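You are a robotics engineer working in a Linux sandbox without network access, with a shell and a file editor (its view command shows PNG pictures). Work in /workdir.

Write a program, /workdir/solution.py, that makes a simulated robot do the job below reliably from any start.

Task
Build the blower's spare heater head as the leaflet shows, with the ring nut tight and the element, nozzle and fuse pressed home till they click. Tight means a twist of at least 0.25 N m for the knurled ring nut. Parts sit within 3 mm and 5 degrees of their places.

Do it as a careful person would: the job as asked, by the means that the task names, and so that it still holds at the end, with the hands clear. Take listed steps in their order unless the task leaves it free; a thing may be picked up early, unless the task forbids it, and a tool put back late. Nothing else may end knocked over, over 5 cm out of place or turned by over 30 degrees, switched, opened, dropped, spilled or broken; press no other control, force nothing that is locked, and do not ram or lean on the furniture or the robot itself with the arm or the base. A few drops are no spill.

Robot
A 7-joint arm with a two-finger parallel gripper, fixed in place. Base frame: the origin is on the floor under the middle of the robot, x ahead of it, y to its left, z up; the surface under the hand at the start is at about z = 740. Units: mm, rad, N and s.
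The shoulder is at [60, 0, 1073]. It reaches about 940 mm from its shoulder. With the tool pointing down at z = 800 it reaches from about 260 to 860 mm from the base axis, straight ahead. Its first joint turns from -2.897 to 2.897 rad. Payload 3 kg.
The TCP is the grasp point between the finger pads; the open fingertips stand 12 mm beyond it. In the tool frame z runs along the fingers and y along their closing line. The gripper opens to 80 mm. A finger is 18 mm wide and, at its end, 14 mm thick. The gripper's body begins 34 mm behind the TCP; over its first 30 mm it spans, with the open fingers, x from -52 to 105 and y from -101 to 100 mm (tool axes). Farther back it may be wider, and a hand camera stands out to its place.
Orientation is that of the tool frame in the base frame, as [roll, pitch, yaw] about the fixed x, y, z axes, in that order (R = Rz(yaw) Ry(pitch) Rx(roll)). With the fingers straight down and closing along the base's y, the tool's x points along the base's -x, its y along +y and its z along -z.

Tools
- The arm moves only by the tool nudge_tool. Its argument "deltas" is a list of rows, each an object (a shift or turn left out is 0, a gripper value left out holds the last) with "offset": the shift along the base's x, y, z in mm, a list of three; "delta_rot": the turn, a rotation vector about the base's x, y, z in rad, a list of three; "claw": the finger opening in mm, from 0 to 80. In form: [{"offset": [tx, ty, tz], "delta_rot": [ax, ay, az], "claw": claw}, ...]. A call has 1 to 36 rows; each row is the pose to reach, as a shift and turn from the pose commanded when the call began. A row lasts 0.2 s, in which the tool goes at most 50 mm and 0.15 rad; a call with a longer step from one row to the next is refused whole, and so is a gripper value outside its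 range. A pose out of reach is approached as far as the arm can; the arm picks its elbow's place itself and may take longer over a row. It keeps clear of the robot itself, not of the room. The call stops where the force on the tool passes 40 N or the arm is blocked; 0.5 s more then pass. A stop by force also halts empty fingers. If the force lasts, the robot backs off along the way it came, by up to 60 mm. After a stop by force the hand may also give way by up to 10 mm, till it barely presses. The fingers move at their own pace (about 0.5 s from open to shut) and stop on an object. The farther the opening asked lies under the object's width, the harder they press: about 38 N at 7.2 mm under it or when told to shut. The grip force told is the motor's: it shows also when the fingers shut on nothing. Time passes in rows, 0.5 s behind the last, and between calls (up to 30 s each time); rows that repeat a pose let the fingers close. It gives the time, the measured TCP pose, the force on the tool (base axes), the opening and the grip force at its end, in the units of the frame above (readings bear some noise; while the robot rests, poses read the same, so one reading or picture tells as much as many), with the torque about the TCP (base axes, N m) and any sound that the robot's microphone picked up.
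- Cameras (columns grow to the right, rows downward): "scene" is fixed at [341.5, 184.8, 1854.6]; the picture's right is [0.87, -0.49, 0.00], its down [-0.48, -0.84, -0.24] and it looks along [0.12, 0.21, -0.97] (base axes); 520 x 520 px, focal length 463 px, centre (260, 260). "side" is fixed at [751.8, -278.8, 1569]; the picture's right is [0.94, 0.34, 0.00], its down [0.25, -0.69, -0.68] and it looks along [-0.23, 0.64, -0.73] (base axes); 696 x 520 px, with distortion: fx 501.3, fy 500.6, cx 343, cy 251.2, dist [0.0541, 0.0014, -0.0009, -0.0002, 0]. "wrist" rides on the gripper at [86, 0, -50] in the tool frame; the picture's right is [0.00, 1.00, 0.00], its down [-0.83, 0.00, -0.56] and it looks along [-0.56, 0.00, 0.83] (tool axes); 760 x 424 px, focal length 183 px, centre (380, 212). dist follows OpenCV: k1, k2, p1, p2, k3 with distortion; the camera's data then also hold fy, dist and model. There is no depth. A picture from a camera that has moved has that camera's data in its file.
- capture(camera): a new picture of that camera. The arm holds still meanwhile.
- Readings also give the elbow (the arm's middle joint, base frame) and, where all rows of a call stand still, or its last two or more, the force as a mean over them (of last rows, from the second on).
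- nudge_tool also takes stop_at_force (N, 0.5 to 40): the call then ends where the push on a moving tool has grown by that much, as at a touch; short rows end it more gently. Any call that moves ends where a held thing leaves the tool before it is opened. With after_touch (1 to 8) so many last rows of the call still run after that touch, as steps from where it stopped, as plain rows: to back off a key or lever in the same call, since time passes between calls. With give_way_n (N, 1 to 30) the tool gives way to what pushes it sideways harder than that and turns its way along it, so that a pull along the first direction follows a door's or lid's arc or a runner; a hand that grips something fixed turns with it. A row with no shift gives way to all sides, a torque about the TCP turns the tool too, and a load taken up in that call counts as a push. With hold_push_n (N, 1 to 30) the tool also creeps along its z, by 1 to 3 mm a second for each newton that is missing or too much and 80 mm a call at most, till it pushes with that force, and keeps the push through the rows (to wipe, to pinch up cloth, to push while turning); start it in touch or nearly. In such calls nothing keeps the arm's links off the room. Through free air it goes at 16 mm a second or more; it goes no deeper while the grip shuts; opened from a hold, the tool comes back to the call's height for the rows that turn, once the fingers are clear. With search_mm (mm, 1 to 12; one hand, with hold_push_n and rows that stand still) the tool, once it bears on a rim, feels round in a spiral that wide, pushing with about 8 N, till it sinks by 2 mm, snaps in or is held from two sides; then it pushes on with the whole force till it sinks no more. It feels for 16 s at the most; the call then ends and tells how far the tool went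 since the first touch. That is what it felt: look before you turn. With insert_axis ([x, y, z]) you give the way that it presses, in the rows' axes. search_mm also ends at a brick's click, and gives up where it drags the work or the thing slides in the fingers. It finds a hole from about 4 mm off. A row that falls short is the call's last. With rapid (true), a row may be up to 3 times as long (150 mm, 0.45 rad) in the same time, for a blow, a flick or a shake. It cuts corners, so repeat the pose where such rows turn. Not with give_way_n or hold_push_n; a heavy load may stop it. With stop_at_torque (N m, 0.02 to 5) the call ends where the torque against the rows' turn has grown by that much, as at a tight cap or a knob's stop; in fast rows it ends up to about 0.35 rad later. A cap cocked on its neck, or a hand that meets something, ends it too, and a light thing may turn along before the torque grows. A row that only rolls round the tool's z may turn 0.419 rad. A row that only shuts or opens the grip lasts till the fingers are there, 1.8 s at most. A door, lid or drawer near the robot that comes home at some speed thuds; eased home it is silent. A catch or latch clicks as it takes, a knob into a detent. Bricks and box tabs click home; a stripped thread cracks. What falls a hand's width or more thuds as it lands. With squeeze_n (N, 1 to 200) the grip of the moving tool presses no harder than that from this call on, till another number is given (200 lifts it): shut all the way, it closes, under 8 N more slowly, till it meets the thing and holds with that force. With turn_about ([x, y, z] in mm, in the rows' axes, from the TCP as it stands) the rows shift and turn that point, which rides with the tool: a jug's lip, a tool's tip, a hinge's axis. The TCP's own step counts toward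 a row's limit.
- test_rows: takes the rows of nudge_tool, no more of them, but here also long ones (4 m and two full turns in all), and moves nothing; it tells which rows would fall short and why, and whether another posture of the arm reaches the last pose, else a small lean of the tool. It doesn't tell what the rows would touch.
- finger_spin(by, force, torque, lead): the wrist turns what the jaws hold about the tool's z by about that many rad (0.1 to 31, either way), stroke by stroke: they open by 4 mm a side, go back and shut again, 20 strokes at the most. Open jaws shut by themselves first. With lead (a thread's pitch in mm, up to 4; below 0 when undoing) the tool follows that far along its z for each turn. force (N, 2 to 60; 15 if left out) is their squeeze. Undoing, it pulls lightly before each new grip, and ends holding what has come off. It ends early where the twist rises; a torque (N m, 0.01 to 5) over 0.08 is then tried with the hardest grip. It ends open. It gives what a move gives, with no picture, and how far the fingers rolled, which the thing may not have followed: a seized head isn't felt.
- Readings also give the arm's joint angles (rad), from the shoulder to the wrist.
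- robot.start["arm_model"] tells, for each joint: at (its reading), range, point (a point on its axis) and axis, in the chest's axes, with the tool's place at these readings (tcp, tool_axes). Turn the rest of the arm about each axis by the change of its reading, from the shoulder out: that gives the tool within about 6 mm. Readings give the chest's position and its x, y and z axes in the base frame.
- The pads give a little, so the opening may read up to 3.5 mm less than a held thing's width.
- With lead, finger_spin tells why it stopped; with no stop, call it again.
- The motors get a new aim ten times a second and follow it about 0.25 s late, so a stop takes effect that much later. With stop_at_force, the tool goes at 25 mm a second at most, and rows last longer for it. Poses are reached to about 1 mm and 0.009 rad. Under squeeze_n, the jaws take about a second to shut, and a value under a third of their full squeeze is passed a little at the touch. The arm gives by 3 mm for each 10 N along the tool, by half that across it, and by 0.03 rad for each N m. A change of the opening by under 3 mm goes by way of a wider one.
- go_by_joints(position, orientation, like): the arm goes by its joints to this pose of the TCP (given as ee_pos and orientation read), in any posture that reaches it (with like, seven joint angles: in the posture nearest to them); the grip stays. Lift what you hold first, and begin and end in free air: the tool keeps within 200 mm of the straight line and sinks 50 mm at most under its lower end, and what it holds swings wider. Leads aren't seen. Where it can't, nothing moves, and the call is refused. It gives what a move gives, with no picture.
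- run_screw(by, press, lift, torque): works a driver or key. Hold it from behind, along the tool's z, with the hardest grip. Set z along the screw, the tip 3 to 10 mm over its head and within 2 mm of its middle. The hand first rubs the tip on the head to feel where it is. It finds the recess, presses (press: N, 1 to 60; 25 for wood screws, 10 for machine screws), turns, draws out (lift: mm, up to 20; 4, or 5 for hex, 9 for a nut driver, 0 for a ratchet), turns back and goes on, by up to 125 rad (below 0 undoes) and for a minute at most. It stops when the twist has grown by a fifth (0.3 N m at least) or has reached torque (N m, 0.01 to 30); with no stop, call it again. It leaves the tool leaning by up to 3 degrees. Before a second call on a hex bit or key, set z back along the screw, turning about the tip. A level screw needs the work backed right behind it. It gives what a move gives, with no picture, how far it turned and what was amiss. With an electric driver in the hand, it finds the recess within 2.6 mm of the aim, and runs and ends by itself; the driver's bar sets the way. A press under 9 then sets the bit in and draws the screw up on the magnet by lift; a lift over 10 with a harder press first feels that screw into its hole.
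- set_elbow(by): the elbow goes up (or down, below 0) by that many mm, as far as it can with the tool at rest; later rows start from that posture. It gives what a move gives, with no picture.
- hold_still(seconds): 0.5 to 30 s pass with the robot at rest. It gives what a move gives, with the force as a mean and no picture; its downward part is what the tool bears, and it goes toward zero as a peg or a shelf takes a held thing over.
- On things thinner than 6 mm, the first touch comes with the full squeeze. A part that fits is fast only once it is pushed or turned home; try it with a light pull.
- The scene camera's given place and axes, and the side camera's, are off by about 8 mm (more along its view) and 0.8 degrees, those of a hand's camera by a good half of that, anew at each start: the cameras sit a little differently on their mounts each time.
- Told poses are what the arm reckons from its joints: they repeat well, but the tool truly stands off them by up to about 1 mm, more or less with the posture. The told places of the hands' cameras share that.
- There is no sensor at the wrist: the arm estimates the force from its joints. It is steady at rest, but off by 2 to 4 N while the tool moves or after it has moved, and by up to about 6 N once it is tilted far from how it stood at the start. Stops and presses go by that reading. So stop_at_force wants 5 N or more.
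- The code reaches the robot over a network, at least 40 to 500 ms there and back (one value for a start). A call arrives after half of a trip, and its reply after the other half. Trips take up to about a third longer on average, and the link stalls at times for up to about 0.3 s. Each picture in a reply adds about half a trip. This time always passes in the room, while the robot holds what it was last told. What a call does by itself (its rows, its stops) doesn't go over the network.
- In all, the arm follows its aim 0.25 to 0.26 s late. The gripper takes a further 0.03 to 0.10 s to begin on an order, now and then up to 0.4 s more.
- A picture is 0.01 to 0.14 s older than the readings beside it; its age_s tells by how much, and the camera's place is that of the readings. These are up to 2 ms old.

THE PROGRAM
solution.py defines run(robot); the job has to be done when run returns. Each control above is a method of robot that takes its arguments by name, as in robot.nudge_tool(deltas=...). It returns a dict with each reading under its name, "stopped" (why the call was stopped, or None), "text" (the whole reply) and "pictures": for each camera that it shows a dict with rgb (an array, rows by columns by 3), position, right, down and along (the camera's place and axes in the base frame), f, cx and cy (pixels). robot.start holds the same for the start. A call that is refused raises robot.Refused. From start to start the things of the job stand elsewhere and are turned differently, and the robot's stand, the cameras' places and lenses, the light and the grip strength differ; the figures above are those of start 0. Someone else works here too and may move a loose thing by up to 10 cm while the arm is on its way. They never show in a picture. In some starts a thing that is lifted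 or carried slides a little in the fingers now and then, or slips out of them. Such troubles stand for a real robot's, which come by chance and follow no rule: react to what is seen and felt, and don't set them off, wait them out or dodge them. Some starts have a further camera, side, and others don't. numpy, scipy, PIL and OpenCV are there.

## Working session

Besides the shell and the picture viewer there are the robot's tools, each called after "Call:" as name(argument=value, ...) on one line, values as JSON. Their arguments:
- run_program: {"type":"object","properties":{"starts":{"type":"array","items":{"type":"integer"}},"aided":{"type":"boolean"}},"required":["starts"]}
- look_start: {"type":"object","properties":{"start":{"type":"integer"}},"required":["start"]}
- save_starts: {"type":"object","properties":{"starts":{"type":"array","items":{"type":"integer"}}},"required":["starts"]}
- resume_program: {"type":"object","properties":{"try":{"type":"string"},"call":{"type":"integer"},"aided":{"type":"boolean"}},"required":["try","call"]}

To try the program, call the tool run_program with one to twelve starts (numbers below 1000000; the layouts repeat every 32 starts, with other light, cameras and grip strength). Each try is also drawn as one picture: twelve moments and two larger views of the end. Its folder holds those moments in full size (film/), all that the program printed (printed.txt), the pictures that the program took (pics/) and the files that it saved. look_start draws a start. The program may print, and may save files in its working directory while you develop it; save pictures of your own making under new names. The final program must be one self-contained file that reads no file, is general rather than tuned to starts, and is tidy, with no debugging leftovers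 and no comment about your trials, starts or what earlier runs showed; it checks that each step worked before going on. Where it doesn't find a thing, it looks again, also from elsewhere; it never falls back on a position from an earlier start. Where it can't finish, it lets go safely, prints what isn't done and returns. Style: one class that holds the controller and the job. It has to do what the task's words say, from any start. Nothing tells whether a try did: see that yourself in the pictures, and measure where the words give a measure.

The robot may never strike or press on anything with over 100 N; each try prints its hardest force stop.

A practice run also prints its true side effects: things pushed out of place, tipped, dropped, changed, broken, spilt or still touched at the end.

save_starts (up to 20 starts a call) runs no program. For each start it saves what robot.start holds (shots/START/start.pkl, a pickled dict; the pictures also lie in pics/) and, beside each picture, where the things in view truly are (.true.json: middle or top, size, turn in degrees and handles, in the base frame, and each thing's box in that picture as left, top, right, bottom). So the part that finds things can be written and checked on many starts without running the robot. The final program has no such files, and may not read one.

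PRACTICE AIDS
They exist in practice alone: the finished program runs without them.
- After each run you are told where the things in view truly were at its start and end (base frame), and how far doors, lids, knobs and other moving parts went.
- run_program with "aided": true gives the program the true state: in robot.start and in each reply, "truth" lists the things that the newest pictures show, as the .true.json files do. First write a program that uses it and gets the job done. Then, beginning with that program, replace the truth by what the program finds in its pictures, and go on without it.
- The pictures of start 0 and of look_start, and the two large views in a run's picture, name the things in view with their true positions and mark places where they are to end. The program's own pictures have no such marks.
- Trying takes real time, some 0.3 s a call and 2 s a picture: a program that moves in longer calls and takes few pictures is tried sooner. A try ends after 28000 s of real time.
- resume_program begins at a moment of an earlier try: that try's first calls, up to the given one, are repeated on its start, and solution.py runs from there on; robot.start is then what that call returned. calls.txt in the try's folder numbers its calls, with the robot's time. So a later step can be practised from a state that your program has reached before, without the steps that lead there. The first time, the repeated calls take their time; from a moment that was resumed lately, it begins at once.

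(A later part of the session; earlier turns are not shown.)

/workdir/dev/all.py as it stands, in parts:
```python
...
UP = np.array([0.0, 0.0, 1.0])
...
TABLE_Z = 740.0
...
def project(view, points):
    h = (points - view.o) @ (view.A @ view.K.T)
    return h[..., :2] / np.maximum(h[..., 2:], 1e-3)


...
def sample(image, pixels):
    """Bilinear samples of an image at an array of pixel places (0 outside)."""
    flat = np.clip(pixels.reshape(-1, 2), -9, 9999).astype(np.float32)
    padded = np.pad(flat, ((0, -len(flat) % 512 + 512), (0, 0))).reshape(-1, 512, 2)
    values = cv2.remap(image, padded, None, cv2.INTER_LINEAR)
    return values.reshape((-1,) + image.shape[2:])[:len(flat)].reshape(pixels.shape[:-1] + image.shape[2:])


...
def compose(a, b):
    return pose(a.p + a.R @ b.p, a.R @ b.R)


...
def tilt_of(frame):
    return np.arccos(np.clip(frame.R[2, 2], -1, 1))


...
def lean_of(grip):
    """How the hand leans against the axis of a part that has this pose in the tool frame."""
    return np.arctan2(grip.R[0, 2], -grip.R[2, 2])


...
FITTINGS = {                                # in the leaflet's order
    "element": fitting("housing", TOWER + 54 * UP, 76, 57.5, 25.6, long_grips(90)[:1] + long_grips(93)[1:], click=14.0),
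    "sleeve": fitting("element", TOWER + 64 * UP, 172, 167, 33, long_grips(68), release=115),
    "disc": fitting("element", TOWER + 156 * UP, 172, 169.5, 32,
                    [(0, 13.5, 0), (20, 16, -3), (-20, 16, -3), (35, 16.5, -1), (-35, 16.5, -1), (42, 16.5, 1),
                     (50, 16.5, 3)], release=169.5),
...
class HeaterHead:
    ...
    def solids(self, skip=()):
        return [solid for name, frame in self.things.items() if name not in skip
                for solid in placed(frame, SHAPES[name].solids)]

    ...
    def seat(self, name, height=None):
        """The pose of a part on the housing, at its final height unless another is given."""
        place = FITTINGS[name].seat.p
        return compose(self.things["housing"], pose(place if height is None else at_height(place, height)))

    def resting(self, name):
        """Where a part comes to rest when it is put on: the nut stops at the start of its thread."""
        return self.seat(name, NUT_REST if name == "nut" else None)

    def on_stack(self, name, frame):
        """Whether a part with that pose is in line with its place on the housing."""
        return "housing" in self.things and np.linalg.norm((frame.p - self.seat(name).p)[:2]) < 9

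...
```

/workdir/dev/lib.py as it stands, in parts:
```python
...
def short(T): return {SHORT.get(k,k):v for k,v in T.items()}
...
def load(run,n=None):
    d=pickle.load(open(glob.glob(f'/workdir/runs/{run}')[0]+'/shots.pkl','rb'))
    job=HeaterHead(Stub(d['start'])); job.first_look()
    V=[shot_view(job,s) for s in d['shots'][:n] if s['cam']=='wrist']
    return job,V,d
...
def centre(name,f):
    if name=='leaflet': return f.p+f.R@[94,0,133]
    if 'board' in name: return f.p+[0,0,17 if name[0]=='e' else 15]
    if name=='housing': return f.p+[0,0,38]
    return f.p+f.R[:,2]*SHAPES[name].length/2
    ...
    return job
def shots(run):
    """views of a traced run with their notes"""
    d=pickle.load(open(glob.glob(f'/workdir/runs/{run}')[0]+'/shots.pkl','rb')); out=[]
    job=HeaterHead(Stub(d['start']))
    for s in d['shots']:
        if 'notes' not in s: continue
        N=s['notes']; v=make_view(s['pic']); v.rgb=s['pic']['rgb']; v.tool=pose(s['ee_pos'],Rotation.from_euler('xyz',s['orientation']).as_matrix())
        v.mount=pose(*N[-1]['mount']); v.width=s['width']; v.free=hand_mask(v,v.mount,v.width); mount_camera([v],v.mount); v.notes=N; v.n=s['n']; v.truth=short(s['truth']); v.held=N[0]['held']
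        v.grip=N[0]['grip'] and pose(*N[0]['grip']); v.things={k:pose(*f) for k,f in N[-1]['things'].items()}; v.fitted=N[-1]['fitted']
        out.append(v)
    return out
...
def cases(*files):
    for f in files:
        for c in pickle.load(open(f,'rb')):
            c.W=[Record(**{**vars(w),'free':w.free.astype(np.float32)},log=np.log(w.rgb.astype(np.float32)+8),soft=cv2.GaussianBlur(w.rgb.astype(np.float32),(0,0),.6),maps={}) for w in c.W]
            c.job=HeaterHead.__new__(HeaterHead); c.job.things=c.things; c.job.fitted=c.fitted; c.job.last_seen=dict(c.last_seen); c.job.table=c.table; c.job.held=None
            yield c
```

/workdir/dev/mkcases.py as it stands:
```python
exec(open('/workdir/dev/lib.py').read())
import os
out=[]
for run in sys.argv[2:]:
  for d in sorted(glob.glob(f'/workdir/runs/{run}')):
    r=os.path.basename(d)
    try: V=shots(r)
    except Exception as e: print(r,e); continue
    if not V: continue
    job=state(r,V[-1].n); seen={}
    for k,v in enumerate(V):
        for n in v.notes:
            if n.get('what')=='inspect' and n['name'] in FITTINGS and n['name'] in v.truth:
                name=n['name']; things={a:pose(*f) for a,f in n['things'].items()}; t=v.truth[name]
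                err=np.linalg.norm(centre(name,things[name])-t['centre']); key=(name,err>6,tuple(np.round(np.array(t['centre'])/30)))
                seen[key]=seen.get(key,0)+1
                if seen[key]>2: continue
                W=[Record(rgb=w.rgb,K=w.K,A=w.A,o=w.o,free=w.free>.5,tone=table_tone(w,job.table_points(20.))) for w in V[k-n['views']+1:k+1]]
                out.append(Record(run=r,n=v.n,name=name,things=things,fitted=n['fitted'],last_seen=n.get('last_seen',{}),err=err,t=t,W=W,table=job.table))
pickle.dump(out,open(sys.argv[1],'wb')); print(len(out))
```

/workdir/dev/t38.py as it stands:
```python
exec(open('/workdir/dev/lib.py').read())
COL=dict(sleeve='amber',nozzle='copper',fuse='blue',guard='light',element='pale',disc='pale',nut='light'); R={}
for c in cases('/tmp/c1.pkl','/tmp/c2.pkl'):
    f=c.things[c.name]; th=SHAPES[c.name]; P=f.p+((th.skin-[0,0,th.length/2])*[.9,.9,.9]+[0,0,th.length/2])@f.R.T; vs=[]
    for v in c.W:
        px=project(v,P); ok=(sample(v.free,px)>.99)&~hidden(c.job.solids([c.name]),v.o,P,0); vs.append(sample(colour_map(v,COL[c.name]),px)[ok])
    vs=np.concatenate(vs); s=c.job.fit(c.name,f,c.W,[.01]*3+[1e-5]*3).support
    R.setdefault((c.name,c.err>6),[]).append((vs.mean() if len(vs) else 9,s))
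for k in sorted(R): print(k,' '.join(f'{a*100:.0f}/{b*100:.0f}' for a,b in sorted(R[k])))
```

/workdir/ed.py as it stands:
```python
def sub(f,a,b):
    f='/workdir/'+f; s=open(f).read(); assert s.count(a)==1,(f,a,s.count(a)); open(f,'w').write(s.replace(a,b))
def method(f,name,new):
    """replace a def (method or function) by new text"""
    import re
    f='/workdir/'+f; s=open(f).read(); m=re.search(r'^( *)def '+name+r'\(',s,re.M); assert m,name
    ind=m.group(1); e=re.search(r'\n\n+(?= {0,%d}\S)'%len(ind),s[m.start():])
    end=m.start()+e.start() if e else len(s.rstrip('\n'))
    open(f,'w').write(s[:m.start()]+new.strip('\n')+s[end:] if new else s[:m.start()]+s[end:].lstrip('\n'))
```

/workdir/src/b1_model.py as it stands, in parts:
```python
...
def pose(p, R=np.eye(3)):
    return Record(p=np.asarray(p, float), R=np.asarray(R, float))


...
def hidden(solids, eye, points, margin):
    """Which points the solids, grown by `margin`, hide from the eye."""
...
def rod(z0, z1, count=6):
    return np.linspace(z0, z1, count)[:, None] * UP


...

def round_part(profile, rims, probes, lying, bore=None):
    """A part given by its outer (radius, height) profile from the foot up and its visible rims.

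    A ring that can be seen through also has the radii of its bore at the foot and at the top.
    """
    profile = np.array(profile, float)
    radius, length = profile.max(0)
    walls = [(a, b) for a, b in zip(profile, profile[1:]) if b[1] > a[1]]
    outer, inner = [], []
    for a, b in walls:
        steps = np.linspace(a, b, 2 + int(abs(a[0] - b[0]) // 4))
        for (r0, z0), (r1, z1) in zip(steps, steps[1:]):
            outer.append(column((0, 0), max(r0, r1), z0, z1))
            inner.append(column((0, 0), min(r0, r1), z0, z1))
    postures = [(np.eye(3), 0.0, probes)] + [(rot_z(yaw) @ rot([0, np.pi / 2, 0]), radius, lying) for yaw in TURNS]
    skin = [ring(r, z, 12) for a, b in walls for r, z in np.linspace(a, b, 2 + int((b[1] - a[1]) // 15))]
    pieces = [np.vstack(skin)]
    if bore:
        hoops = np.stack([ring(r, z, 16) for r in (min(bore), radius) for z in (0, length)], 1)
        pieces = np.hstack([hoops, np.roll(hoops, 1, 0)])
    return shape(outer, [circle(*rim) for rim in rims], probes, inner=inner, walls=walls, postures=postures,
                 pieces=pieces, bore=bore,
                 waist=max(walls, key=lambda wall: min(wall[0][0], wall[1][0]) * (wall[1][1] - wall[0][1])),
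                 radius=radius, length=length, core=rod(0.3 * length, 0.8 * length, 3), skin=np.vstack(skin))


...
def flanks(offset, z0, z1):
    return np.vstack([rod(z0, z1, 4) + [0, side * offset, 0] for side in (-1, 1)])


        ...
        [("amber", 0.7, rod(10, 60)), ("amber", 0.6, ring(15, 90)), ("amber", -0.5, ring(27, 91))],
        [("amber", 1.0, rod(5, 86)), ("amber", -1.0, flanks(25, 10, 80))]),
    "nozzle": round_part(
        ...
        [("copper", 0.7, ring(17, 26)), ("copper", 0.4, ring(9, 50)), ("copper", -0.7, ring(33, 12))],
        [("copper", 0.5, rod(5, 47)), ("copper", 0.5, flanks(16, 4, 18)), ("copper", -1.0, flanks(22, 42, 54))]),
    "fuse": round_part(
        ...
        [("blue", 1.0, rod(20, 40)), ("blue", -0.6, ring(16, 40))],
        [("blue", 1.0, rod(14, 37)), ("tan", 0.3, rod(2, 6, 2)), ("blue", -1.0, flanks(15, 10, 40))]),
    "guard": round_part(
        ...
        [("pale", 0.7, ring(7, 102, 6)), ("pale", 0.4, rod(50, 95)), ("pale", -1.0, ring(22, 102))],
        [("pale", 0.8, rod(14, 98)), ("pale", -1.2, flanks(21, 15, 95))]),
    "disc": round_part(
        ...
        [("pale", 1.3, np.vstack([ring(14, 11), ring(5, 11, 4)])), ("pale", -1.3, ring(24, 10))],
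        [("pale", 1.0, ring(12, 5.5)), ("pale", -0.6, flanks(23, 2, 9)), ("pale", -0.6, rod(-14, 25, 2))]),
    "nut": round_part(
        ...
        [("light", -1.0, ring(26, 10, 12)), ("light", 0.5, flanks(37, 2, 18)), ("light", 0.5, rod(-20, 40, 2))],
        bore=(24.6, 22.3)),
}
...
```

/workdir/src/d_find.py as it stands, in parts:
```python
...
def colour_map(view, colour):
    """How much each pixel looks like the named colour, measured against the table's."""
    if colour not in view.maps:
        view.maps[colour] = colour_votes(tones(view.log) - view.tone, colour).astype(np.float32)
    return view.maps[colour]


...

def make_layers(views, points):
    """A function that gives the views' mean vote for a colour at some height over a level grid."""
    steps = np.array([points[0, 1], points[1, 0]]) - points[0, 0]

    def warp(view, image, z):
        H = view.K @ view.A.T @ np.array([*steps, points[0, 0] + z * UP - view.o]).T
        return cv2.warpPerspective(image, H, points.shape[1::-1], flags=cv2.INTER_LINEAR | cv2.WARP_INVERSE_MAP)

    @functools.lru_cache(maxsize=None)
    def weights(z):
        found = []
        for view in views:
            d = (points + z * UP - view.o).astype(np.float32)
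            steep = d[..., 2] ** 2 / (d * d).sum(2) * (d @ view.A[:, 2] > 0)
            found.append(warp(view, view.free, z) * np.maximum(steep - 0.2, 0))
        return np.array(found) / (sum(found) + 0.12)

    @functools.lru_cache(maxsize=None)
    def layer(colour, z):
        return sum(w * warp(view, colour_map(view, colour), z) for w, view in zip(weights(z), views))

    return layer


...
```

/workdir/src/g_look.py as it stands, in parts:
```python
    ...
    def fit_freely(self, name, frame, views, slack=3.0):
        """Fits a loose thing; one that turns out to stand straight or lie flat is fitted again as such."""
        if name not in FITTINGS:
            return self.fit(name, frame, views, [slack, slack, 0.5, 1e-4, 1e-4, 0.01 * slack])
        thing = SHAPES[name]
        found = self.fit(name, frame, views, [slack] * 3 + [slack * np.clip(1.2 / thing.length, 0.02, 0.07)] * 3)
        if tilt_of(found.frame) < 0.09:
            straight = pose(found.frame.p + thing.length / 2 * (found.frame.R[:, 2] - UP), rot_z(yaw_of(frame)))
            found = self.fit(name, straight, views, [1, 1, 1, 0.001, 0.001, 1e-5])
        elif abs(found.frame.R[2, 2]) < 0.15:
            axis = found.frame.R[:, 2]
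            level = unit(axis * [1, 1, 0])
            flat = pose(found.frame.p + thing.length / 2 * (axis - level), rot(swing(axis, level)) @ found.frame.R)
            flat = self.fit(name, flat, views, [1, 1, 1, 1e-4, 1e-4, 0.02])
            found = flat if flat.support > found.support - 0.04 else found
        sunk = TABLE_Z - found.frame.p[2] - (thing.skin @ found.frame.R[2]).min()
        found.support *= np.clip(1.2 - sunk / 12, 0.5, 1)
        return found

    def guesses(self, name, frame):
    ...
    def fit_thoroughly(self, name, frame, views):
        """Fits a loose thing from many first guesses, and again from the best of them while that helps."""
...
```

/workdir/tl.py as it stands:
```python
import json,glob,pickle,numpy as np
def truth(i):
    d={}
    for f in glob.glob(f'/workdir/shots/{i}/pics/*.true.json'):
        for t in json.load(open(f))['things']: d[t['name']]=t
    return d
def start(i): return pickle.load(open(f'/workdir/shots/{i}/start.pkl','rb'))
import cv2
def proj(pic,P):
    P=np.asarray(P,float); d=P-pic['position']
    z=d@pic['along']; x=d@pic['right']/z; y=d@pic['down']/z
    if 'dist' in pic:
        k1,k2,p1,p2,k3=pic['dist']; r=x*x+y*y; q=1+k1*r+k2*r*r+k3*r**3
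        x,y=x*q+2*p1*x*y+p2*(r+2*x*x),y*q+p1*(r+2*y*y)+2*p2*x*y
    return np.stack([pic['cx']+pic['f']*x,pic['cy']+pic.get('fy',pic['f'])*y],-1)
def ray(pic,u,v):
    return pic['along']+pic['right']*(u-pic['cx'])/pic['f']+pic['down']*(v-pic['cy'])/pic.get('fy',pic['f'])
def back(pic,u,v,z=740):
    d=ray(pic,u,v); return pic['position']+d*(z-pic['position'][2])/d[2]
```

```bash
cd /workdir && export OMP_NUM_THREADS=1 && free -g | head -2; df -h /workdir | tail -1; du -sh runs; python - <<'E'
from ed import *
sub('dev/lib.py','def shots(run):','def shots(run,keep=None):')
sub('dev/lib.py',"""    for s in d['shots']:
        if 'notes' not in s: continue
""","""    S=[s for s in d['shots'] if 'notes' in s]
    if keep: S=[s for i,s in enumerate(S) if keep(S,i)]
    for s in S:
""")
sub('dev/mkcases.py','V=shots(r)',"V=shots(r,lambda S,i:any(n.get('what')=='inspect' and n['name'] in FITTINGS for s in S[i:i+2] for n in s['notes']))")
E
python dev/mkcases.py /tmp/c1.pkl '031_*'; python dev/t38.py
```

```text
               total        used        free      shared  buff/cache   available
Mem:               3           0           2           0           1           3
/dev/vda        252G  5.8G   76G   8% /
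3.9G	runs
99
('disc', np.False_) 46/78 51/77 54/73 55/64 60/77 63/74 66/72 66/73 70/69 70/76 71/81 72/67 73/76 74/74 74/68 77/74 78/80 80/78 82/78
('disc', np.True_) 0/41 33/46
('element', np.False_) 40/58 42/61 44/66 45/61 46/42 47/62 47/64 47/63 47/50 48/63 48/61 49/51 50/63 53/57 56/41 56/67 56/51 56/59 57/58 58/55 58/65 59/60 59/63 60/66 60/67 60/61 60/66 60/44 61/65 63/54 63/67 63/42 63/57 64/60 64/55 64/59 64/61 65/59 66/62 67/53 68/62 69/65 74/65 77/62 81/52 82/57
('element', np.True_) 58/47 65/63
('fuse', np.False_) 63/39 63/39 65/53 67/41 68/47 69/54 74/59 76/57 76/59 76/57 77/52 78/52 78/51 78/58 78/55 78/50 78/51 78/57 79/55 79/66 79/56 79/56
('guard', np.False_) -42/60 -38/62 -38/57 -35/51 -35/62 -35/64 -33/62 -31/63 -31/60 -31/60 -28/56 -28/51 -27/66 -22/50 -21/47 3/63 3/58 13/53 23/60 24/57 28/57
('nozzle', np.False_) 66/64 71/69 80/64 80/58 81/55 81/59 81/51 81/64 81/56 81/68 82/62 82/63 82/54 82/68 86/73 86/71 96/59 97/62 97/61 97/55 97/57 97/60 97/60
('nut', np.False_) -100/65 -98/57 -95/50 -95/51 -95/65 -95/56 -94/67 -94/68 -93/57 -93/42 -92/58 -92/59 -91/64 -91/69 -91/67 -90/66 -90/64 -90/60 -89/43 -88/60 -87/63 -86/35 -86/55 -85/54 -84/66
('nut', np.True_) -42/39 -36/43
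('sleeve', np.False_) 63/69 65/66 65/66 66/58 67/65 67/59 69/56 70/66 70/67 70/58 71/61 72/67 72/59 73/63 73/63 74/63 74/62 75/59 75/67 96/65 97/63 97/66 100/66 100/64
('sleeve', np.True_) 1/37 6/39
```

```bash
cd /workdir && export OMP_NUM_THREADS=1 && python - <<'E'
from ed import *
sub('src/b1_model.py','''def round_part(profile, rims, probes, lying, bore=None):
    """A part given by its outer (radius, height) profile from the foot up and its visible rims.

    A ring that can be seen through also has the radii of its bore at the foot and at the top.
    """''','''def round_part(profile, rims, probes, lying, coat=None, bore=None):
    """A part given by its outer (radius, height) profile from the foot up and its visible rims.

    `probes` and `lying` tell it from the rest when it stands or lies; `coat` is its colour and the vote that this gets.
    A ring that can be seen through also has the radii of its bore at the foot and at the top.
    """''')
sub('src/b1_model.py','pieces=pieces, bore=bore,','pieces=pieces, coat=coat, bore=bore,')
sub('src/b1_model.py','''("amber", -1.0, flanks(25, 10, 80))]),''','''("amber", -1.0, flanks(25, 10, 80))], coat=("amber", 0.5)),''')
sub('src/b1_model.py','''("copper", -1.0, flanks(22, 42, 54))]),''','''("copper", -1.0, flanks(22, 42, 54))],
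        coat=("copper", 0.5)),''')
sub('src/b1_model.py','''("blue", -1.0, flanks(15, 10, 40))]),''','''("blue", -1.0, flanks(15, 10, 40))],
        coat=("blue", 0.4)),''')
sub('src/b1_model.py','''("pale", -1.2, flanks(21, 15, 95))]),''','''("pale", -1.2, flanks(21, 15, 95))], coat=("pale", 0.35)),''')
sub('src/b1_model.py','''("pale", -0.6, rod(-14, 25, 2))]),''','''("pale", -0.6, rod(-14, 25, 2))],
        coat=("pale", 0.42)),''')
sub('src/b1_model.py','''        bore=(24.6, 22.3)),''','''        coat=("light", -0.75), bore=(24.6, 22.3)),''')
sub('src/d_find.py','''def make_layers(''','''def coat_match(thing, frame, views, solids):
    """How well (0 to 1) the views show a part's colour where it would be with that pose."""
    if thing.coat is None:
        return 1.0
    points = frame.p + (0.9 * thing.skin + 0.05 * thing.length * UP) @ frame.R.T
    votes = []
    for view in views:
        pixels = project(view, points)
        shown = (sample(view.free, pixels) > 0.99) & ~hidden(solids, view.o, points, 0)
        votes.extend(sample(colour_map(view, thing.coat[0]), pixels)[shown])
    return np.clip(np.mean(votes) / thing.coat[1], 0, 1) if votes else 0.0


def make_layers(''')
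sub('src/g_look.py','''        sunk = TABLE_Z - found.frame.p[2] - (thing.skin @ found.frame.R[2]).min()
        found.support *= np.clip(1.2 - sunk / 12, 0.5, 1)
        return found
''','''        floor = self.seat(name).p[2] if self.on_stack(name, found.frame) else TABLE_Z
        sunk = floor - found.frame.p[2] - (thing.skin @ found.frame.R[2]).min()
        trust = np.clip(1.2 - sunk / 12, 0.5, 1) * coat_match(thing, found.frame, views, self.solids([name]))
        found.support, found.least = trust * found.support, trust * found.least
        return found
''')
E
cat > dev/t39.py <<'E'
exec(open('/workdir/dev/lib.py').read())
for c in cases('/tmp/c1.pkl','/tmp/c2.pkl'):
    job=c.job; f=c.things[c.name]
    if c.err>6 or job.on_stack(c.name,f):
        g=job.fit_thoroughly(c.name,f,c.W); print(c.run,c.n,c.name,f'err {c.err:.0f} -> {g.support:.2f} {g.least:.2f} err {np.linalg.norm(centre(c.name,g.frame)-c.t["centre"]):.1f}',end='')
        if job.on_stack(c.name,f):
            for o in FITTINGS:
                if o not in job.fitted and o!=c.name and c.err>6:
                    job.things.pop(c.name,None); job.last_seen[o]=0; g=job.fit_thoroughly(o,job.resting(o),c.W); print(f'  {o} {g.least:.2f}',end='')
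        print(flush=True)
E
python dev/t39.py
```

```text
031_start34 382 nut err 2 -> 0.57 0.52 err 1.3
031_start36 161 disc err 137 -> 0.25 0.24 err 133.5  guard 0.29  nut 0.16  nozzle 0.03  fuse 0.00
031_start36 220 disc err 42 -> 0.55 0.41 err 38.6
031_start38 369 nut err 1 -> 0.50 0.48 err 0.8
031_start44 320 nut err 1 -> 0.43 0.42 err 0.9
031_start45 272 nut err 227 -> 0.27 0.25 err 240.0  nozzle 0.00  fuse 0.00
031_start55 94 sleeve err 149 -> 0.03 0.03 err 163.8  disc 0.27  guard 0.30  nut 0.24  nozzle 0.01  fuse 0.00
031_start55 103 sleeve err 141 -> 0.07 0.07 err 151.6  disc 0.23  guard 0.30  nut 0.28  nozzle 0.00  fuse 0.00
031_start62 314 nut err 360 -> 0.23 0.23 err 362.5  nozzle 0.00  fuse 0.00
024_start18 240 nut err 0 -> 0.58 0.57 err 0.9
024_start19 224 nut err 3 -> 0.53 0.52 err 2.2
024_start2 450 nut err 1 -> 0.54 0.53 err 1.2
024_start25 224 nut err 1 -> 0.65 0.64 err 1.2
024_start30 256 nut err 1 -> 0.44 0.43 err 1.2
030_start32 95 element err 7 -> 0.73 0.68 err 1.4
030_start37 66 element err 21 -> 0.64 0.64 err 0.7
030_start42 75 element err 2 -> 0.61 0.59 err 1.8
```

```bash
cd /workdir; P='DROP|>>|inspect|search|take|insert|set_down|loss|END|poke|FAILED|None$|find_pins|shove|handling'; ./lg 031_start58 "$P" 48 | grep -v measure_grip | sed 's/ q\[.*//; s/ \[7[0-9][0-9] [0-9]*\]$//' | cut -c1-130 | head -150
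```

```text
DROPS {'guard': 1 'element': 1 'nozzle': 1}
 >> 48 118.2 ['heard: thud']
 48 DROP element [688.1 143.4 934.8] 4 8
 50 120.9 travel FAILED [684. 111.24 938.86] gap 36.3
 53 124.0 note_loss element at [688. 143.8 935.]
 53 124.0 insert element False c0
 63 144.0 search element [751.7 184.1 767.8] y-2.1 t70.3 Telement [751 184 769] y-91 t70
 70 161.8 inspect element [751.5 184. 768.7] y11.9 t70.0 sup 0.65 Telement [751 184 769] y-91 t70
 73 167.2 find_pins True element [751.5 184. 768.7] y97.0 t70.0 roll 64 Telement [751 184 769] y-91 t70
 73 167.2 plan_grasp element None
 73 167.2 plan_handling element [72.77 0. 4.] ax-90.00 c6.7
 83 191.2 take element True c6.7 w25.0
 >> 89 206.9 ["stopped in row 9: F
 92 211.4 set_down element [428.7 368.4 752.9] y-164.8 t89.9
 100 225.4 inspect element [427.4 368. 753.3] y-164.8 t90.0 sup 0.66 Telement [427 368 753] y15 t90
 104 234.3 find_pins True element [427.4 368. 753.3] y15.2 t90.0 roll -101 Telement [427 368 753] y15 t90
 104 234.3 plan_grasp element None
 104 234.3 plan_handling element [56.53 0. 24.57] ax-70.00 c5.2
 114 258.2 take element True c5.2 w25.2
 >> 119 267.9 ["stopped in row 9: F
 122 272.6 set_down element [426.2 367.6 753.1] y0.2 t89.9
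 129 285.4 inspect element [426.9 367.5 752.8] y0.2 t90.0 sup 0.65 Telement [427 367 753] y0 t90
 129 285.4 plan_shove element (array([426.83 282.18 762.53]) array([0. 80. 0.]))
 147 329.7 search element [447.3 426.2 754.4] y176.4 t90.0 Telement [448 426 753] y-4 t90
 153 344.1 inspect element [447.6 426.3 753.3] y176.3 t90.0 sup 0.55 Telement [448 426 753] y-4 t90
 156 349.9 find_pins True element [447.6 426.3 753.3] y176.4 t90.0 roll 15 Telement [448 426 753] y-4 t90
 156 349.9 plan_grasp element None
 156 349.9 plan_handling element [56.53 -0. -16.57] ax-110.00 c5.3
 166 373.5 take element True c5.3 w25.2
 174 387.8 set_down element [425.8 367.6 751.7] y179.4 t90.2
 182 402.3 inspect element [427.3 365.9 753.4] y-180.0 t90.0 sup 0.61 Telement [427 366 753] y0 t90
 185 409.0 find_pins True element [427.3 365.9 753.4] y-180.0 t90.0 roll 12 Telement [427 366 753] y0 t90
 195 426.1 take element True c3.6 w25.2
 207 454.2 inspect housing [694.3 96. 778.4] y-87.3 t0.0 sup 0.53 Thousing [695 96 778] y-88 t0
 230 499.4 insert element False c0
 241 519.3 inspect housing [694.2 96.1 778.4] y-87.4 t0.0 sup 0.53 Thousing [695 96 778] y-88 t0
 264 564.2 insert element False c0
 272 585.2 set_down element [428.4 368. 752.7] y-164.7 t89.9
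 287 615.4 search element [420.2 398. 753.5] y-165.1 t90.0 Telement [421 398 753] y15 t90
 294 632.0 inspect element [420.6 398. 753.4] y-165.1 t90.0 sup 0.60 Telement [421 398 753] y15 t90
 298 640.2 find_pins True element [420.6 398. 753.4] y-165.1 t90.0 roll 15 Telement [421 398 753] y15 t90
 308 657.3 take element True c3.6 w25.2
 320 683.0 inspect housing [694.2 96.1 778.4] y-87.4 t0.0 sup 0.53 Thousing [695 96 778] y-88 t0
 >> 337 717.1 ['heard: snap']
 343 724.0 insert element True c1
 350 741.5 inspect sleeve [633.2 179.1 768.1] y-79.2 t74.2 sup 0.65 Tsleeve [633 179 768] y-171 t74
 360 763.9 take sleeve True c3.5 w32.4
 370 790.1 inspect housing [694.9 96.1 778.4] y-87.6 t0.0 sup 0.47 Thousing [695 96 778] y-88 t0
 388 826.2 insert sleeve True c1
 396 842.8 inspect disc [493.1 141.2 745.7] y-0.0 t0.0 sup 0.76 Tdisc [493 141 746] y-20 t0
 405 859.5 take disc True c0.0 w31.2
 419 882.5 insert disc True c1
 426 897.1 inspect guard [736.9 -421.2 800.5] y-0.0 t0.0 sup 0.51 Tguard [737 -421 800] y-78 t0
 435 913.7 take guard True c0.1 w43.7
 436 DROP guard [654.4 -369.6 979.1] 2 21
 438 920.1 travel FAILED [683.83 110.68 1038.74] gap 488.9
 441 923.5 note_loss guard at [654.9 -369.1 979.9]
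 441 923.5 insert guard False c1
 451 944.2 search guard [762. -390.8 763.9] y-94.0 t90.0 Tguard [762 -391 763] y-90 t91
 458 963.0 inspect guard [761.9 -391. 762.9] y-179.6 t91.3 sup 0.57 Tguard [762 -391 763] y-90 t91
 458 963.0 plan_grasp guard None
 458 963.0 plan_handling guard [51.35 0. -18.69] ax-110.00 c4.5
 468 987.6 take guard True c4.5 w42.7
 >> 477 1011.8 ['heard: thud']
 478 1013.9 set_down guard [426.7 377.1 798.8] y-30.2 t179.9
 493 1043.1 search guard [458.6 362.1 762.9] y56.7 t90.0 Tguard [459 362 763] y59 t91
 499 1058.8 inspect guard [458.7 361.9 763.] y-22.7 t91.3 sup 0.57 Tguard [459 362 763] y59 t91
 509 1081.9 take guard True c1.3 w43.2
 531 1130.2 insert guard True c1
 539 1146.0 inspect nut [532.8 -245.8 758.2] y4.5 t15.2 sup 0.59 Tnut [533 -246 758] y-168 t15
 549 1168.3 take nut True c0.6 w56.9
 574 1216.0 insert nut True c1
 663 1432.9 inspect housing [693.8 96.6 778.5] y-88.3 t0.0 sup 0.54 Thousing [694 97 778] y-89 t0
 671 1451.5 inspect nozzle [491.9 -369.6 771.4] y0.1 t16.0 sup 0.64 Tnozzle [492 -370 771] y-65 t16
 680 1469.0 take nozzle True c0.0 w45.4
 >> 681 1474.7 ['heard: thud']
 681 DROP nozzle [684.1 111.4 990.7] 17 19
 683 1477.7 travel FAILED [683.8 111.47 990.59] gap 0.6
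 686 1481.5 note_loss nozzle at [683.9 111.4 990.6]
 686 1481.5 insert nozzle False c1
 732 1574.5 search nozzle [425. 110.8 758.8] y-79.3 t109.1 Tnozzle [425 110 759] y-101 t111
 738 1594.8 inspect nozzle [424.8 110.7 758.5] y-97.8 t108.6 sup 0.57 Tnozzle [425 110 759] y-101 t111
 738 1594.8 plan_grasp nozzle None
 738 1594.8 plan_handling nozzle [11.9 0. 4.33] ax-70.00 c4.9
 >> 746 1623.4 ['stopped in row 11: the held thing left the tool; the commanded pose is now the measured one']
 749 1626.7 note_loss nozzle at [435.9 104.7 822.6]
 749 1626.7 take nozzle False c4.9 w59.3
 760 1653.0 search nozzle [380.5 67. 757.9] y-19.1 t108.9 Tnozzle [381 67 759] y34 t111
 766 1669.8 inspect nozzle [380.9 67.5 758.6] y-18.4 t109.0 sup 0.55 Tnozzle [381 67 759] y34 t111
 766 1669.8 plan_grasp nozzle None
 766 1669.8 plan_handling nozzle [5.95 0. -2.17] ax-110.00 c5.1
 775 1694.5 take nozzle True c5.1 w46.3
 >> 776 1698.4 ['stopped in row 11: the held thing left the tool; the commanded pose is now the measured one']
 776 1698.4 travel FAILED [426. 355.75 808.16] gap 81.6
 779 1701.8 note_loss nozzle at [439. 286.1 811.6]
 779 1701.8 set_down lost
 791 1725.5 search nozzle [463.8 98.6 765.] y-0.0 t0.0 Tnozzle [464 99 766] y-28 t0
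 799 1744.7 inspect nozzle [463.6 98.6 766.1] y-0.0 t0.0 sup 0.63 Tnozzle [464 99 766] y-28 t0
 799 1744.7 plan_shove nozzle (array([488.16 141.21 778.46]) array([-40.  -69.28 0.]))
 >> 804 1763.2 ["stopped in row 16: F
 816 1787.9 search nozzle [445.7 65.8 765.4] y0.0 t0.0 Tnozzle [446 66 766] y-27 t0
 822 1802.4 inspect nozzle [445.8 65.8 765.8] y0.0 t0.0 sup 0.59 Tnozzle [446 66 766] y-27 t0
 831 1819.8 take nozzle True c0.0 w46.3
 >> 856 1858.1 ['heard: snap']
 862 1865.0 insert nozzle True c2
 869 1881.9 inspect fuse [643.6 -48.2 759.9] y-0.0 t0.0 sup 0.55 Tfuse [644 -48 760] y-59 t0
 879 1904.2 take fuse True c0.3 w15.1
 >> 888 1923.3 ["stopped in row 6: F
 >> 927 1994.2 ["stopped in row 5: F
 >> 930 1999.8 ["stopped in row 6: F
 >> 933 2005.2 ["stopped in row 5: F
 >> 936 2010.7 ["stopped in row 6: F
 937 2013.2 insert fuse False c2
 >> 946 2028.3 ["stopped in row 5: F
 991 2110.8 insert fuse False c2
 >> 996 2124.2 ["stopped in row 9: F
 999 2128.8 set_down fuse [575.8 -122.4 760.9] y30.2 t0.6
1006 2141.9 inspect fuse [566.3 -122.7 760.2] y30.2 t0.0 sup 0.55 Tfuse [567 -123 760] y-32 t0
1016 2161.6 take fuse True c0.2 w15.1
 >> 1032 2198.8 ['heard: snap']
1038 2206.3 insert fuse True c3
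1045 2230.2 inspect housing [694.5 96.7 778.7] y-88.7 t0.0 sup 0.44 Thousing [694 97 778] y-89 t0
1045 2230.2 height_of nozzle None
END ['element' 'sleeve' 'disc' 'guard' 'nut' 'tightening' 'nozzle' 'fuse' 'last check']
```

```bash
cd /workdir; ./lg 031_start58 . 869 950 | cut -c1-215; ./lg 031_start58 'sink|grip|confirm|line_up' 951 1032 | cut -c1-200 | awk 'NR<8 || NR>40'
```

```text
DROPS {'guard': 1 'element': 1 'nozzle': 1}
 869 1881.9 inspect fuse [643.6 -48.2 759.9] y-0.0 t0.0 sup 0.55 Tfuse [644 -48 760] y-59 t0 [740 780]
 871 1891.8 swing_joints True q[-0.18 0.98 0. 1.18 0.27 1.81 0.29]
 873 1893.1 confirm True fuse [644.3 -48.5 759.9] y-0.0 t0.0 d[0.65 -0.24 -0.] sup 0.51/64 Tfuse [644 -48 760] y-59 t0 [740 780]
 879 1904.2 measure_grip None w15.1 [-27.88 -0. 23.52] ax49.68 -> [-32.5 -0.02 16.07] ax64.17 near 0.46/20 best 0.67 n51 fuse [647.6 -50.2 820.] y0.8 t14.5 Tfuse [644 -48 820] y-59 t0 [800 840]
 879 1904.2 take fuse True c0.3 w15.1 q[-0.18 0.98 0. 1.19 0.27 1.8 0.29]
 882 1910.4 measure_grip None w15.1 [-32.5 -0.02 16.07] ax64.17 -> [-32.72 -0.02 15.58] ax64.45 near 0.61/31 best 0.64 n8 fuse [685.9 49.5 838.8] y-28.5 t0.4 Tfuse [683 53 840] y-88 t14 [817 862]
 882 1910.4 confirm True housing [694.2 96.8 778.5] y-88.5 t0.0 d[0.12 0.49 0.01] sup 0.58/43 Thousing [694 97 778] y-89 t0 [740 816]
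 882 1910.4 line_up [685.46 50.56 740.5] q[-0.24 1.02 0.11 1.2 0.69 1.75 0.7]
 >> 888 1923.3 ["stopped in row 6: F
 888 1923.3 sink False to 40.6 foot [0.7 -0.45 43.56] off [0.7 -0.45] lag [0.6 -0.4 0.1] F[0.2 0.7 -1.6] c2
 890 1926.8 sink False to 41.0 foot [1.16 -0.58 43.26] off [1.16 -0.58] lag [1.1 -0.7 2.] F[-1.1 -0.6 1.6] c2
 892 1930.5 sink False to 41.3 foot [0.79 -0.09 43.16] off [0.79 -0.09] lag [0.8 -0.1 1.9] F[-0.7 -0.1 0.3] c2
 894 1934.0 sink False to 41.2 foot [1.12 0.25 43.56] off [0.62 -0.25] lag [0.7 -0.3 2.4] F[-1.1 -0.2 -0.6] c2
 896 1937.5 sink False to 41.6 foot [-0.31 0.13 43.46] off [0.18 -0.36] lag [0.3 -0.4 1.9] F[-1. 1.4 0.6] c2
 898 1941.2 sink False to 41.6 foot [0.19 -0.37 43.26] off [0.68 0.13] lag [0.8 0.1 1.8] F[-0.9 1. 0.7] c2
 900 1944.7 sink False to 41.4 foot [1.22 -1.25 43.26] off [0.72 -0.76] lag [0.7 -0.8 2.] F[-1.5 0.4 0.3] c2
 902 1948.4 sink False to 41.3 foot [1.62 0.25 43.46] off [0.44 -0.32] lag [0.4 -0.4 2.2] F[-0.7 1. 1.5] c2
 904 1952.1 sink False to 41.5 foot [0.9 1.14 43.66] off [0.61 -0.13] lag [0.7 -0.2 2.2] F[-2. -0.1 1.4] c2
 906 1955.8 sink False to 41.9 foot [-0.61 0.43 43.46] off [0.2 -0.58] lag [0.4 -0.5 1.8] F[-0.2 1.1 0.5] c2
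 908 1959.1 sink False to 41.7 foot [-1.11 0.03 43.56] off [0.19 0.03] lag [0.3 0.1 2.1] F[-0.8 2. 0.4] c2
 910 1962.8 sink False to 41.9 foot [-0.41 -1.47 43.26] off [0.4 -0.45] lag [0.5 -0.5 1.7] F[-0.8 2.2 1.9] c2
 912 1966.3 sink False to 41.6 foot [0.79 -1.69 43.16] off [0.5 -0.42] lag [0.5 -0.7 1.9] F[-0.6 0.7 1.8] c2
 914 1970.0 sink False to 41.3 foot [1.62 -0.55 43.46] off [0.44 0.01] lag [0.5 -0.2 2.3] F[-2. 0.6 0.8] c2
 916 1973.7 sink False to 41.4 foot [2.02 0.25 43.46] off [0.14 -0.44] lag [0.1 -0.7 2.] F[-1.7 0.6 0.9] c2
 918 1977.4 sink False to 41.7 foot [1.52 1.55 43.66] off [0.52 -0.18] lag [0.5 -0.4 2.2] F[-0.3 0.6 0.9] c2
 920 1981.2 sink False to 42.1 foot [0.02 1.65 43.56] off [0.36 -0.32] lag [0.4 -0.6 1.9] F[-0.5 1.2 1.7] c2
 922 1984.9 sink False to 41.2 foot [-1.41 0.63 43.66] off [0.12 -0.65] lag [0.4 -0.7 2.1] F[0.4 2.1 2.9] c2
 924 1988.6 sink False to 41.5 foot [-1.82 -0.2 43.76] off [0.18 -0.2] lag [0.4 -0.3 2.1] F[0.8 1. 0.7] c2
 >> 927 1994.2 ["stopped in row 5: F
 927 1994.2 sink False to 39.3 foot [-0.54 -1.68 43.36] off [0.99 -0.4] lag [1. -0.5 1.5] F[0. 2. -3.2] c2
 >> 930 1999.8 ["stopped in row 6: F
 930 1999.8 sink False to 39.2 foot [0.6 -2.55 43.06] off [0.95 -0.58] lag [0.9 -0.7 1.1] F[-0.3 -0.6 -3.3] c2
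 >> 933 2005.2 ["stopped in row 5: F
 933 2005.2 sink False to 39.0 foot [1.7 -3.05 42.96] off [0.7 -1.31] lag [0.7 -1.4 1.5] F[-1.4 1.3 -3.6] c2
 >> 936 2010.7 ["stopped in row 6: F
 936 2010.7 sink False to 39.5 foot [2.56 -1.58 43.26] off [0.68 -0.9] lag [0.7 -1. 1.5] F[-0.3 0.2 -2.4] c2
 936 2010.7 feed False
 937 2013.2 insert fuse False c2
 940 2016.1 measure_grip None w15.1 [-32.72 -0.02 15.58] ax64.45 -> [-33.07 -0.03 14.84] ax64.59 near 0.62/30 best 0.62 n1 fuse [686.8 49.3 839.9] y-28.4 t0.2 Tfuse [684 54 841] y-89 t15 [819 863]
 940 2016.1 confirm True housing [694.1 96.8 778.5] y-88.4 t0.0 d[-0.09 -0.04 0.01] sup 0.59/43 Thousing [694 97 778] y-89 t0 [740 816]
 940 2016.1 line_up [685.42 50.51 740.51] q[-0.25 1.03 0.13 1.19 0.69 1.76 0.71]
 >> 946 2028.3 ["stopped in row 5: F
 946 2028.3 sink False to 40.1 foot [0.24 -0.25 43.84] off [0.24 -0.25] lag [0.5 -0.4 -0.] F[-0.5 -0.1 -2.3] c2
 948 2031.6 sink False to 40.9 foot [0.39 -0.32 43.34] off [0.39 -0.32] lag [0.4 -0.4 2.] F[-2. -0.2 0.9] c2
 950 2035.1 sink False to 41.3 foot [0.54 -0.37 43.45] off [0.54 -0.37] lag [0.6 -0.4 2.1] F[-0.5 1.6 -0.3] c2
END ['element' 'sleeve' 'disc' 'guard' 'nut' 'tightening' 'nozzle' 'fuse' 'last check']
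 952 2038.8 sink False to 41.1 foot [0.64 0.13 43.35] off [0.15 -0.37] lag [0.2 -0.4 2.] F[-0.6 2.2 0.6] c2
 954 2042.5 sink False to 41.1 foot [-0.03 0.77 43.44] off [0.46 0.27] lag [0.5 0.1 2.1] F[-1.6 1.8 0.] c2
 956 2046.2 sink False to 41.7 foot [-0.23 -0.53 43.44] off [0.26 -0.04] lag [0.3 -0.2 1.9] F[-1. 1.4 0.] c2
 958 2049.9 sink False to 41.1 foot [0.58 -0.93 43.14] off [0.09 -0.43] lag [-0. -0.3 1.8] F[-1.6 1. -0.1] c2
 960 2053.4 sink False to 40.6 foot [2.08 0.18 43.44] off [0.91 -0.39] lag [0.9 -0.2 2.4] F[-1.2 0.9 0.5] c2
 962 2057.1 sink False to 41.7 foot [0.68 1.37 43.64] off [0.39 0.11] lag [0.4 0.3 2.2] F[-0.9 1.3 0.7] c2
 964 2060.8 sink False to 41.6 foot [-0.48 0.82 43.64] off [0.33 -0.2] lag [0.4 -0.3 2.] F[-0.7 0.7 0.1] c2
```

```bash
cd /workdir; ./lg 031_start58 'sink|grip|confirm|line_up|press|feed' 186 232 | cut -c1-215; echo; ./lg 031_start58 'grip|confirm|line_up|press|feed' 300 338 | cut -c1-215; echo;  ./lg 031_start58 . 460 478 | cut -c1-215
```

```text
 189 415.1 confirm True element [426.4 365.8 753.4] y-180.0 t90.0 d[-0.89 -0.05 -0.01] sup 0.62/87 Telement [427 366 753] y0 t90 [738 768]
 195 426.1 measure_grip None w25.2 [86.56 0. 19.2] ax-80.20 -> [86.42 0.01 19.82] ax-80.02 near 0.60/61 best 0.62 n8 element [426.2 366.1 812.4] y-178.6 t89.7 Telement [427 366 812] y1 t90 [797 828]
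 199 435.6 measure_grip None w25.2 [86.42 0.01 19.82] ax-80.02 -> [116.04 -0.03 32.05] ax-79.25 near 0.33/62 best 0.51 n51 element [682.8 117.2 875.5] y-87.8 t0.8 Telement [684 113 906] y93 t3 [847 966]
 199 435.6 confirm None housing [694.4 96.4 778.1] y-87.7 t0.0 d[0. 0. 0.] sup 0.00/0 Thousing [695 96 778] y-88 t0 [740 816]
 211 465.1 measure_grip None w25.2 [116.04 -0.03 32.05] ax-79.25 -> [116.04 -0.03 32.05] ax-79.25 near 0.30/63 best 0.37 n50 element [683.6 110.6 907.8] y-87.2 t0.2 Telement [684 109 938] y94 t5 [878 999]
 211 465.1 confirm None housing [694.3 96. 778.4] y-87.3 t0.0 d[0. 0. 0.] sup 0.00/0 Thousing [695 96 778] y-88 t0 [740 816]
 211 465.1 line_up [683.62 110.51 740.42] q[-0.15 0.75 -0.02 1.51 1.16 1.77 -2.34]
 213 470.4 sink True to 85.9 foot [-0.41 0.06 86.09] off [-0.41 0.06] lag [-0.2 0.3 0.2] F[-1.2 2.1 -6.5] c0
 214 472.5 sink True to 82.1 foot [-0.31 0.16 81.89] off [-0.31 0.16] lag [-0.3 0.4 -0.] F[-1.1 2.1 -6.] c0
 215 474.5 sink True to 77.9 foot [0.01 0.17 78.09] off [0.01 0.17] lag [-0.1 0.4 0.2] F[-0.6 1. -4.8] c0
 216 476.4 sink True to 74.1 foot [-0.56 -0.65 73.99] off [-0.56 -0.65] lag [-0.6 -0.4 0.1] F[-0.7 2. -5.1] c0
 217 478.4 sink True to 70.0 foot [-0.19 -0.03 69.69] off [-0.19 -0.03] lag [-0.6 -0.1 -0.2] F[-0.7 1.5 -4.9] c0
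 218 480.4 sink True to 65.7 foot [-0.18 -0.03 65.99] off [-0.18 -0.03] lag [-0.6 -0.1 0.1] F[-0.8 2.5 -4.5] c0
 219 482.5 sink True to 62.0 foot [0.02 0.17 61.89] off [0.02 0.17] lag [-0.5 0.1 -0.] F[-1.1 1.8 -5.8] c0
 220 484.3 sink True to 57.9 foot [-0.08 0.17 57.99] off [-0.08 0.17] lag [-0.6 0.1 0.1] F[-1.6 3.2 -6.7] c0
 220 484.3 feed True
 229 495.7 press False z 910.1 foot [0.02 0.47 49.69] c0

 302 646.4 confirm True element [419.9 397.9 753.4] y-165.1 t90.0 d[-0.74 -0.15 -0.01] sup 0.64/87 Telement [421 398 753] y15 t90 [738 768]
 308 657.3 measure_grip None w25.2 [87.28 -0. 19.71] ax-79.97 -> [87.08 0. 20.24] ax-79.81 near 0.56/61 best 0.59 n8 element [419.8 398.2 813.] y-164.1 t89.7 Telement [421 398 813] y16 t90 [797 828]
 312 666.8 measure_grip None w25.2 [87.08 0. 20.24] ax-79.81 -> [87.19 -0.02 20.23] ax-79.90 near 0.40/61 best 0.40 n1 element [683.9 110.7 907.2] y-87.2 t0.2 Telement [684 111 907] y96 t0 [848 966]
 312 666.8 confirm None housing [694.2 96.1 778.4] y-87.4 t0.0 d[0. 0. 0.] sup 0.00/0 Thousing [695 96 778] y-88 t0 [740 816]
 323 692.0 measure_grip None w25.2 [87.19 -0.02 20.23] ax-79.90 -> [87.28 -0.03 20.31] ax-79.95 near 0.42/61 best 0.42 n1 element [683.6 110.2 907.1] y-87.4 t0.1 Telement [684 110 907] y96 t0 [848 966]
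 323 692.0 confirm None housing [694.2 96.1 778.4] y-87.4 t0.0 d[0. 0. 0.] sup 0.00/0 Thousing [695 96 778] y-88 t0 [740 816]
 323 692.0 line_up [683.56 110.67 740.44] q[-0.64 0.95 0.67 1.5 0.71 1.52 -2.21]
 332 710.9 feed True
 338 718.4 press True z 883.9 foot [0.43 0.25 53.97] c1

DROPS {'guard': 1 'element': 1 'nozzle': 1}
 460 975.0 swing_joints True q[-0.54 0.99 0.01 1.27 0.26 0.62 -0.72]
 462 976.4 confirm True guard [762.1 -391.2 762.9] y-179.6 t91.3 d[0.13 -0.25 0.01] sup 0.48/149 Tguard [762 -391 763] y-90 t91 [733 793]
 468 987.6 measure_grip None w42.7 [51.17 0. -18.85] ax-109.85 -> [33.76 -0.04 -12.49] ax-150.74 near 0.31/28 best 0.71 n51 guard [764.8 -391.2 783.2] y180.0 t132.2 Tguard [762 -391 823] y-90 t91 [792 853]
 468 987.6 take guard True c4.5 w42.7 q[-0.54 0.99 0.02 1.27 0.25 0.62 -0.72]
 471 1001.8 swing_joints True q[0.92 0.25 0.03 2.31 -0.85 0.72 -0.98]
 473 1003.2 measure_grip None w42.5 [33.76 -0.04 -12.49] ax-150.74 -> [33.67 -0.07 -10.74] ax-150.72 near 0.66/41 best 0.75 n9 guard [426.7 377.1 843.9] y-30.2 t179.9 Tguard [403 391 874] y49 t139 [808 939]
 >> 477 1011.8 ['heard: thud']
 478 1013.9 set_down guard [426.7 377.1 798.8] y-30.2 t179.9
END ['element' 'sleeve' 'disc' 'guard' 'nut' 'tightening' 'nozzle' 'fuse' 'last check']
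```

```bash
cd /workdir && export OMP_NUM_THREADS=1 && cat > dev/mkgrips.py <<'E'
exec(open('/workdir/dev/lib.py').read())
import os
out=[]
for run in sys.argv[2:]:
  for d in sorted(glob.glob(f'/workdir/runs/{run}')):
    r=os.path.basename(d)
    try: S=[s for s in pickle.load(open(d+'/shots.pkl','rb'))['shots'] if 'notes' in s]
    except Exception as e: continue
    seq=None
    for s in S:
        N=s['notes']; g=[n for n in N if n.get('what')=='grip']
        if not N[0]['held']: seq=None; continue
        if not g or g[0]['held'] not in short(s['truth']): continue
        name=g[0]['held']; tool=pose(s['ee_pos'],Rotation.from_euler('xyz',s['orientation']).as_matrix())
        if seq is None or seq.name!=name: seq=Record(run=r,name=name,mount=pose(*N[0]['mount']),steps=[]); out.append(seq)
        pic=dict(s['pic']); pic['rgb']=cv2.imencode('.png',pic['rgb'])[1]
        seq.steps.append(Record(n=s['n'],tool=tool,width=s['width'],before=pose(*N[0]['grip']),after=pose(*g[0]['grip']),t=short(s['truth'])[name],pic=pic,table=N[0].get('table')))
pickle.dump(out,open(sys.argv[1],'wb')); print(len(out),sum(len(s.steps) for s in out))
E
python dev/mkgrips.py dev/grips.pkl '021_*' '022_*' '023_*' '024_*' '025_*' '026_*' '029_*' '030_*' '031_*'
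cat > dev/t40.py <<'E'
exec(open('/workdir/dev/lib.py').read())
for q in pickle.load(open('/workdir/dev/grips.pkl','rb')):
    last=None
    for k,s in enumerate(q.steps):
        c=(np.array(s.t['centre'])-s.tool.p)@s.tool.R
        eb,ea=[centre(q.name,g)-c for g in (s.before,s.after)]; tb,ta=[np.degrees(tilt_of(compose(s.tool,g)))-s.t['tilt'] for g in (s.before,s.after)]
        moved=last is not None and np.linalg.norm(c-last)>2.5; bad=np.linalg.norm(ea)>3.2 or abs(ta)>5; need=k==0 and (np.linalg.norm(eb)>3.2 or abs(tb)>5)
        wasbad=k and (np.linalg.norm(eb)>3.2 or abs(tb)>5)
        if moved or need or (bad and not wasbad):
            print(q.run[1:],s.n,q.name,k,f'lean {np.degrees(lean_of(s.before)):.0f} w{s.width:.0f}','MOVED '+str(((c-last)@s.tool.R.T).round()) if moved else '',f'before {(eb@s.tool.R.T).round()} {tb:.0f} after {np.linalg.norm(ea):.0f} {ta:.0f}','BAD'*int(bad))
        last=c
E
python dev/t40.py | sed 's/\. / /g; s/\.\]/]/g; s/  */ /g'
```

```text
183 376
21_start1 116 disc 0 lean -0 w31 before [-0 1 -1] 0 after 2 6 BAD
21_start21 42 element 1 lean 0 w25 MOVED [ 1 0 -4] before [-1 -0 3] 0 after 1 0 
21_start21 75 sleeve 0 lean -0 w31 before [-0 -1 20] -1 after 18 0 BAD
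21_start21 204 sleeve 3 lean 1 w0 MOVED [ -2 0 -124] before [ 3 0 142] 1 after 142 1 BAD
21_start6 117 disc 0 lean -0 w31 before [-1 -1 -1] 0 after 1 6 BAD
21_start8 116 disc 0 lean 0 w31 before [ 1 0 -1] 0 after 1 7 BAD
22_start6 372 nozzle 2 lean -0 w45 MOVED [-1 2 -6] before [ 2 -2 7] -6 after 6 -6 BAD
22_start8 424 nozzle 3 lean -1 w45 before [ 1 1 -1] -5 after 5 -5 BAD
24_start19 391 fuse 0 lean -90 w15 before [ 0 2 -1] 5 after 2 4 
24_start19 415 fuse 0 lean -90 w15 before [ 1 0 -0] 6 after 2 4 
24_start19 464 fuse 0 lean -90 w15 before [ 1 1 -0] 6 after 3 4 
24_start19 489 fuse 0 lean -90 w15 before [0 1 0] 6 after 3 4 
24_start19 514 fuse 0 lean -90 w15 before [-0 0 1] 6 after 3 5 
24_start19 539 fuse 0 lean -90 w15 before [ 2 0 -0] 6 after 2 4 
24_start19 590 fuse 0 lean -90 w15 before [ 0 1 -0] 6 after 2 4 
24_start2 157 disc 1 lean -0 w31 MOVED [ 0 1 -3] before [ 1 -1 3] 0 after 1 1 
24_start2 275 nut 0 lean 50 w57 before [ 2 5 -1] 22 after 10 23 BAD
24_start30 485 fuse 0 lean -35 w15 before [-1 0 1] 0 after 3 2 BAD
29_start35 76 element 1 lean 0 w25 before [-1 0 1] -1 after 23 4 BAD
29_start39 45 element 0 lean 0 w5 before [-1 -1 30] -1 after 7 0 BAD
31_start34 554 nozzle 0 lean -110 w46 before [ 3 -2 0] -2 after 2 -2 
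31_start36 47 element 0 lean 0 w25 before [ 1 -2 2] 0 after 3 0 
31_start36 170 disc 0 lean -0 w32 before [-40 -31 187] 0 after 197 0 BAD
31_start36 173 disc 1 lean -0 w32 MOVED [ 1 -2 1] before [-42 -26 189] 0 after 195 0 BAD
31_start36 185 disc 2 lean -0 w32 MOVED [ 16 70 -29] before [-35 -25 218] 1 after 223 1 BAD
31_start38 206 disc 1 lean 0 w31 before [ 0 -1 0] 0 after 3 8 BAD
31_start38 246 guard 0 lean 0 w42 before [ 1 -0 20] -1 after 2 -0 
31_start38 279 guard 0 lean -0 w39 before [ 2 -0 29] -1 after 3 -1 
31_start38 529 fuse 0 lean 50 w15 before [ 1 -1 -0] 0 after 7 0 BAD
31_start55 227 sleeve 0 lean 70 w26 before [-90 -76 124] -82 after 149 -81 BAD
31_start55 230 sleeve 1 lean 70 w25 MOVED [ 21 12 -122] before [-93 -80 233] -90 after 263 -90 BAD
31_start55 306 sleeve 2 lean 69 w25 MOVED [117 328 160] before [ -10 -271 73] -90 after 281 -90 BAD
31_start58 199 element 1 lean -80 w25 before [ 0 -2 1] -3 after 31 -2 BAD
31_start58 360 sleeve 0 lean -80 w32 before [-0 1 0] 32 after 1 32 BAD
31_start58 468 guard 0 lean -110 w43 before [-0 -0 -0] 0 after 40 41 BAD
31_start58 879 fuse 0 lean 50 w15 before [ 0 -0 -1] 0 after 4 14 BAD
```

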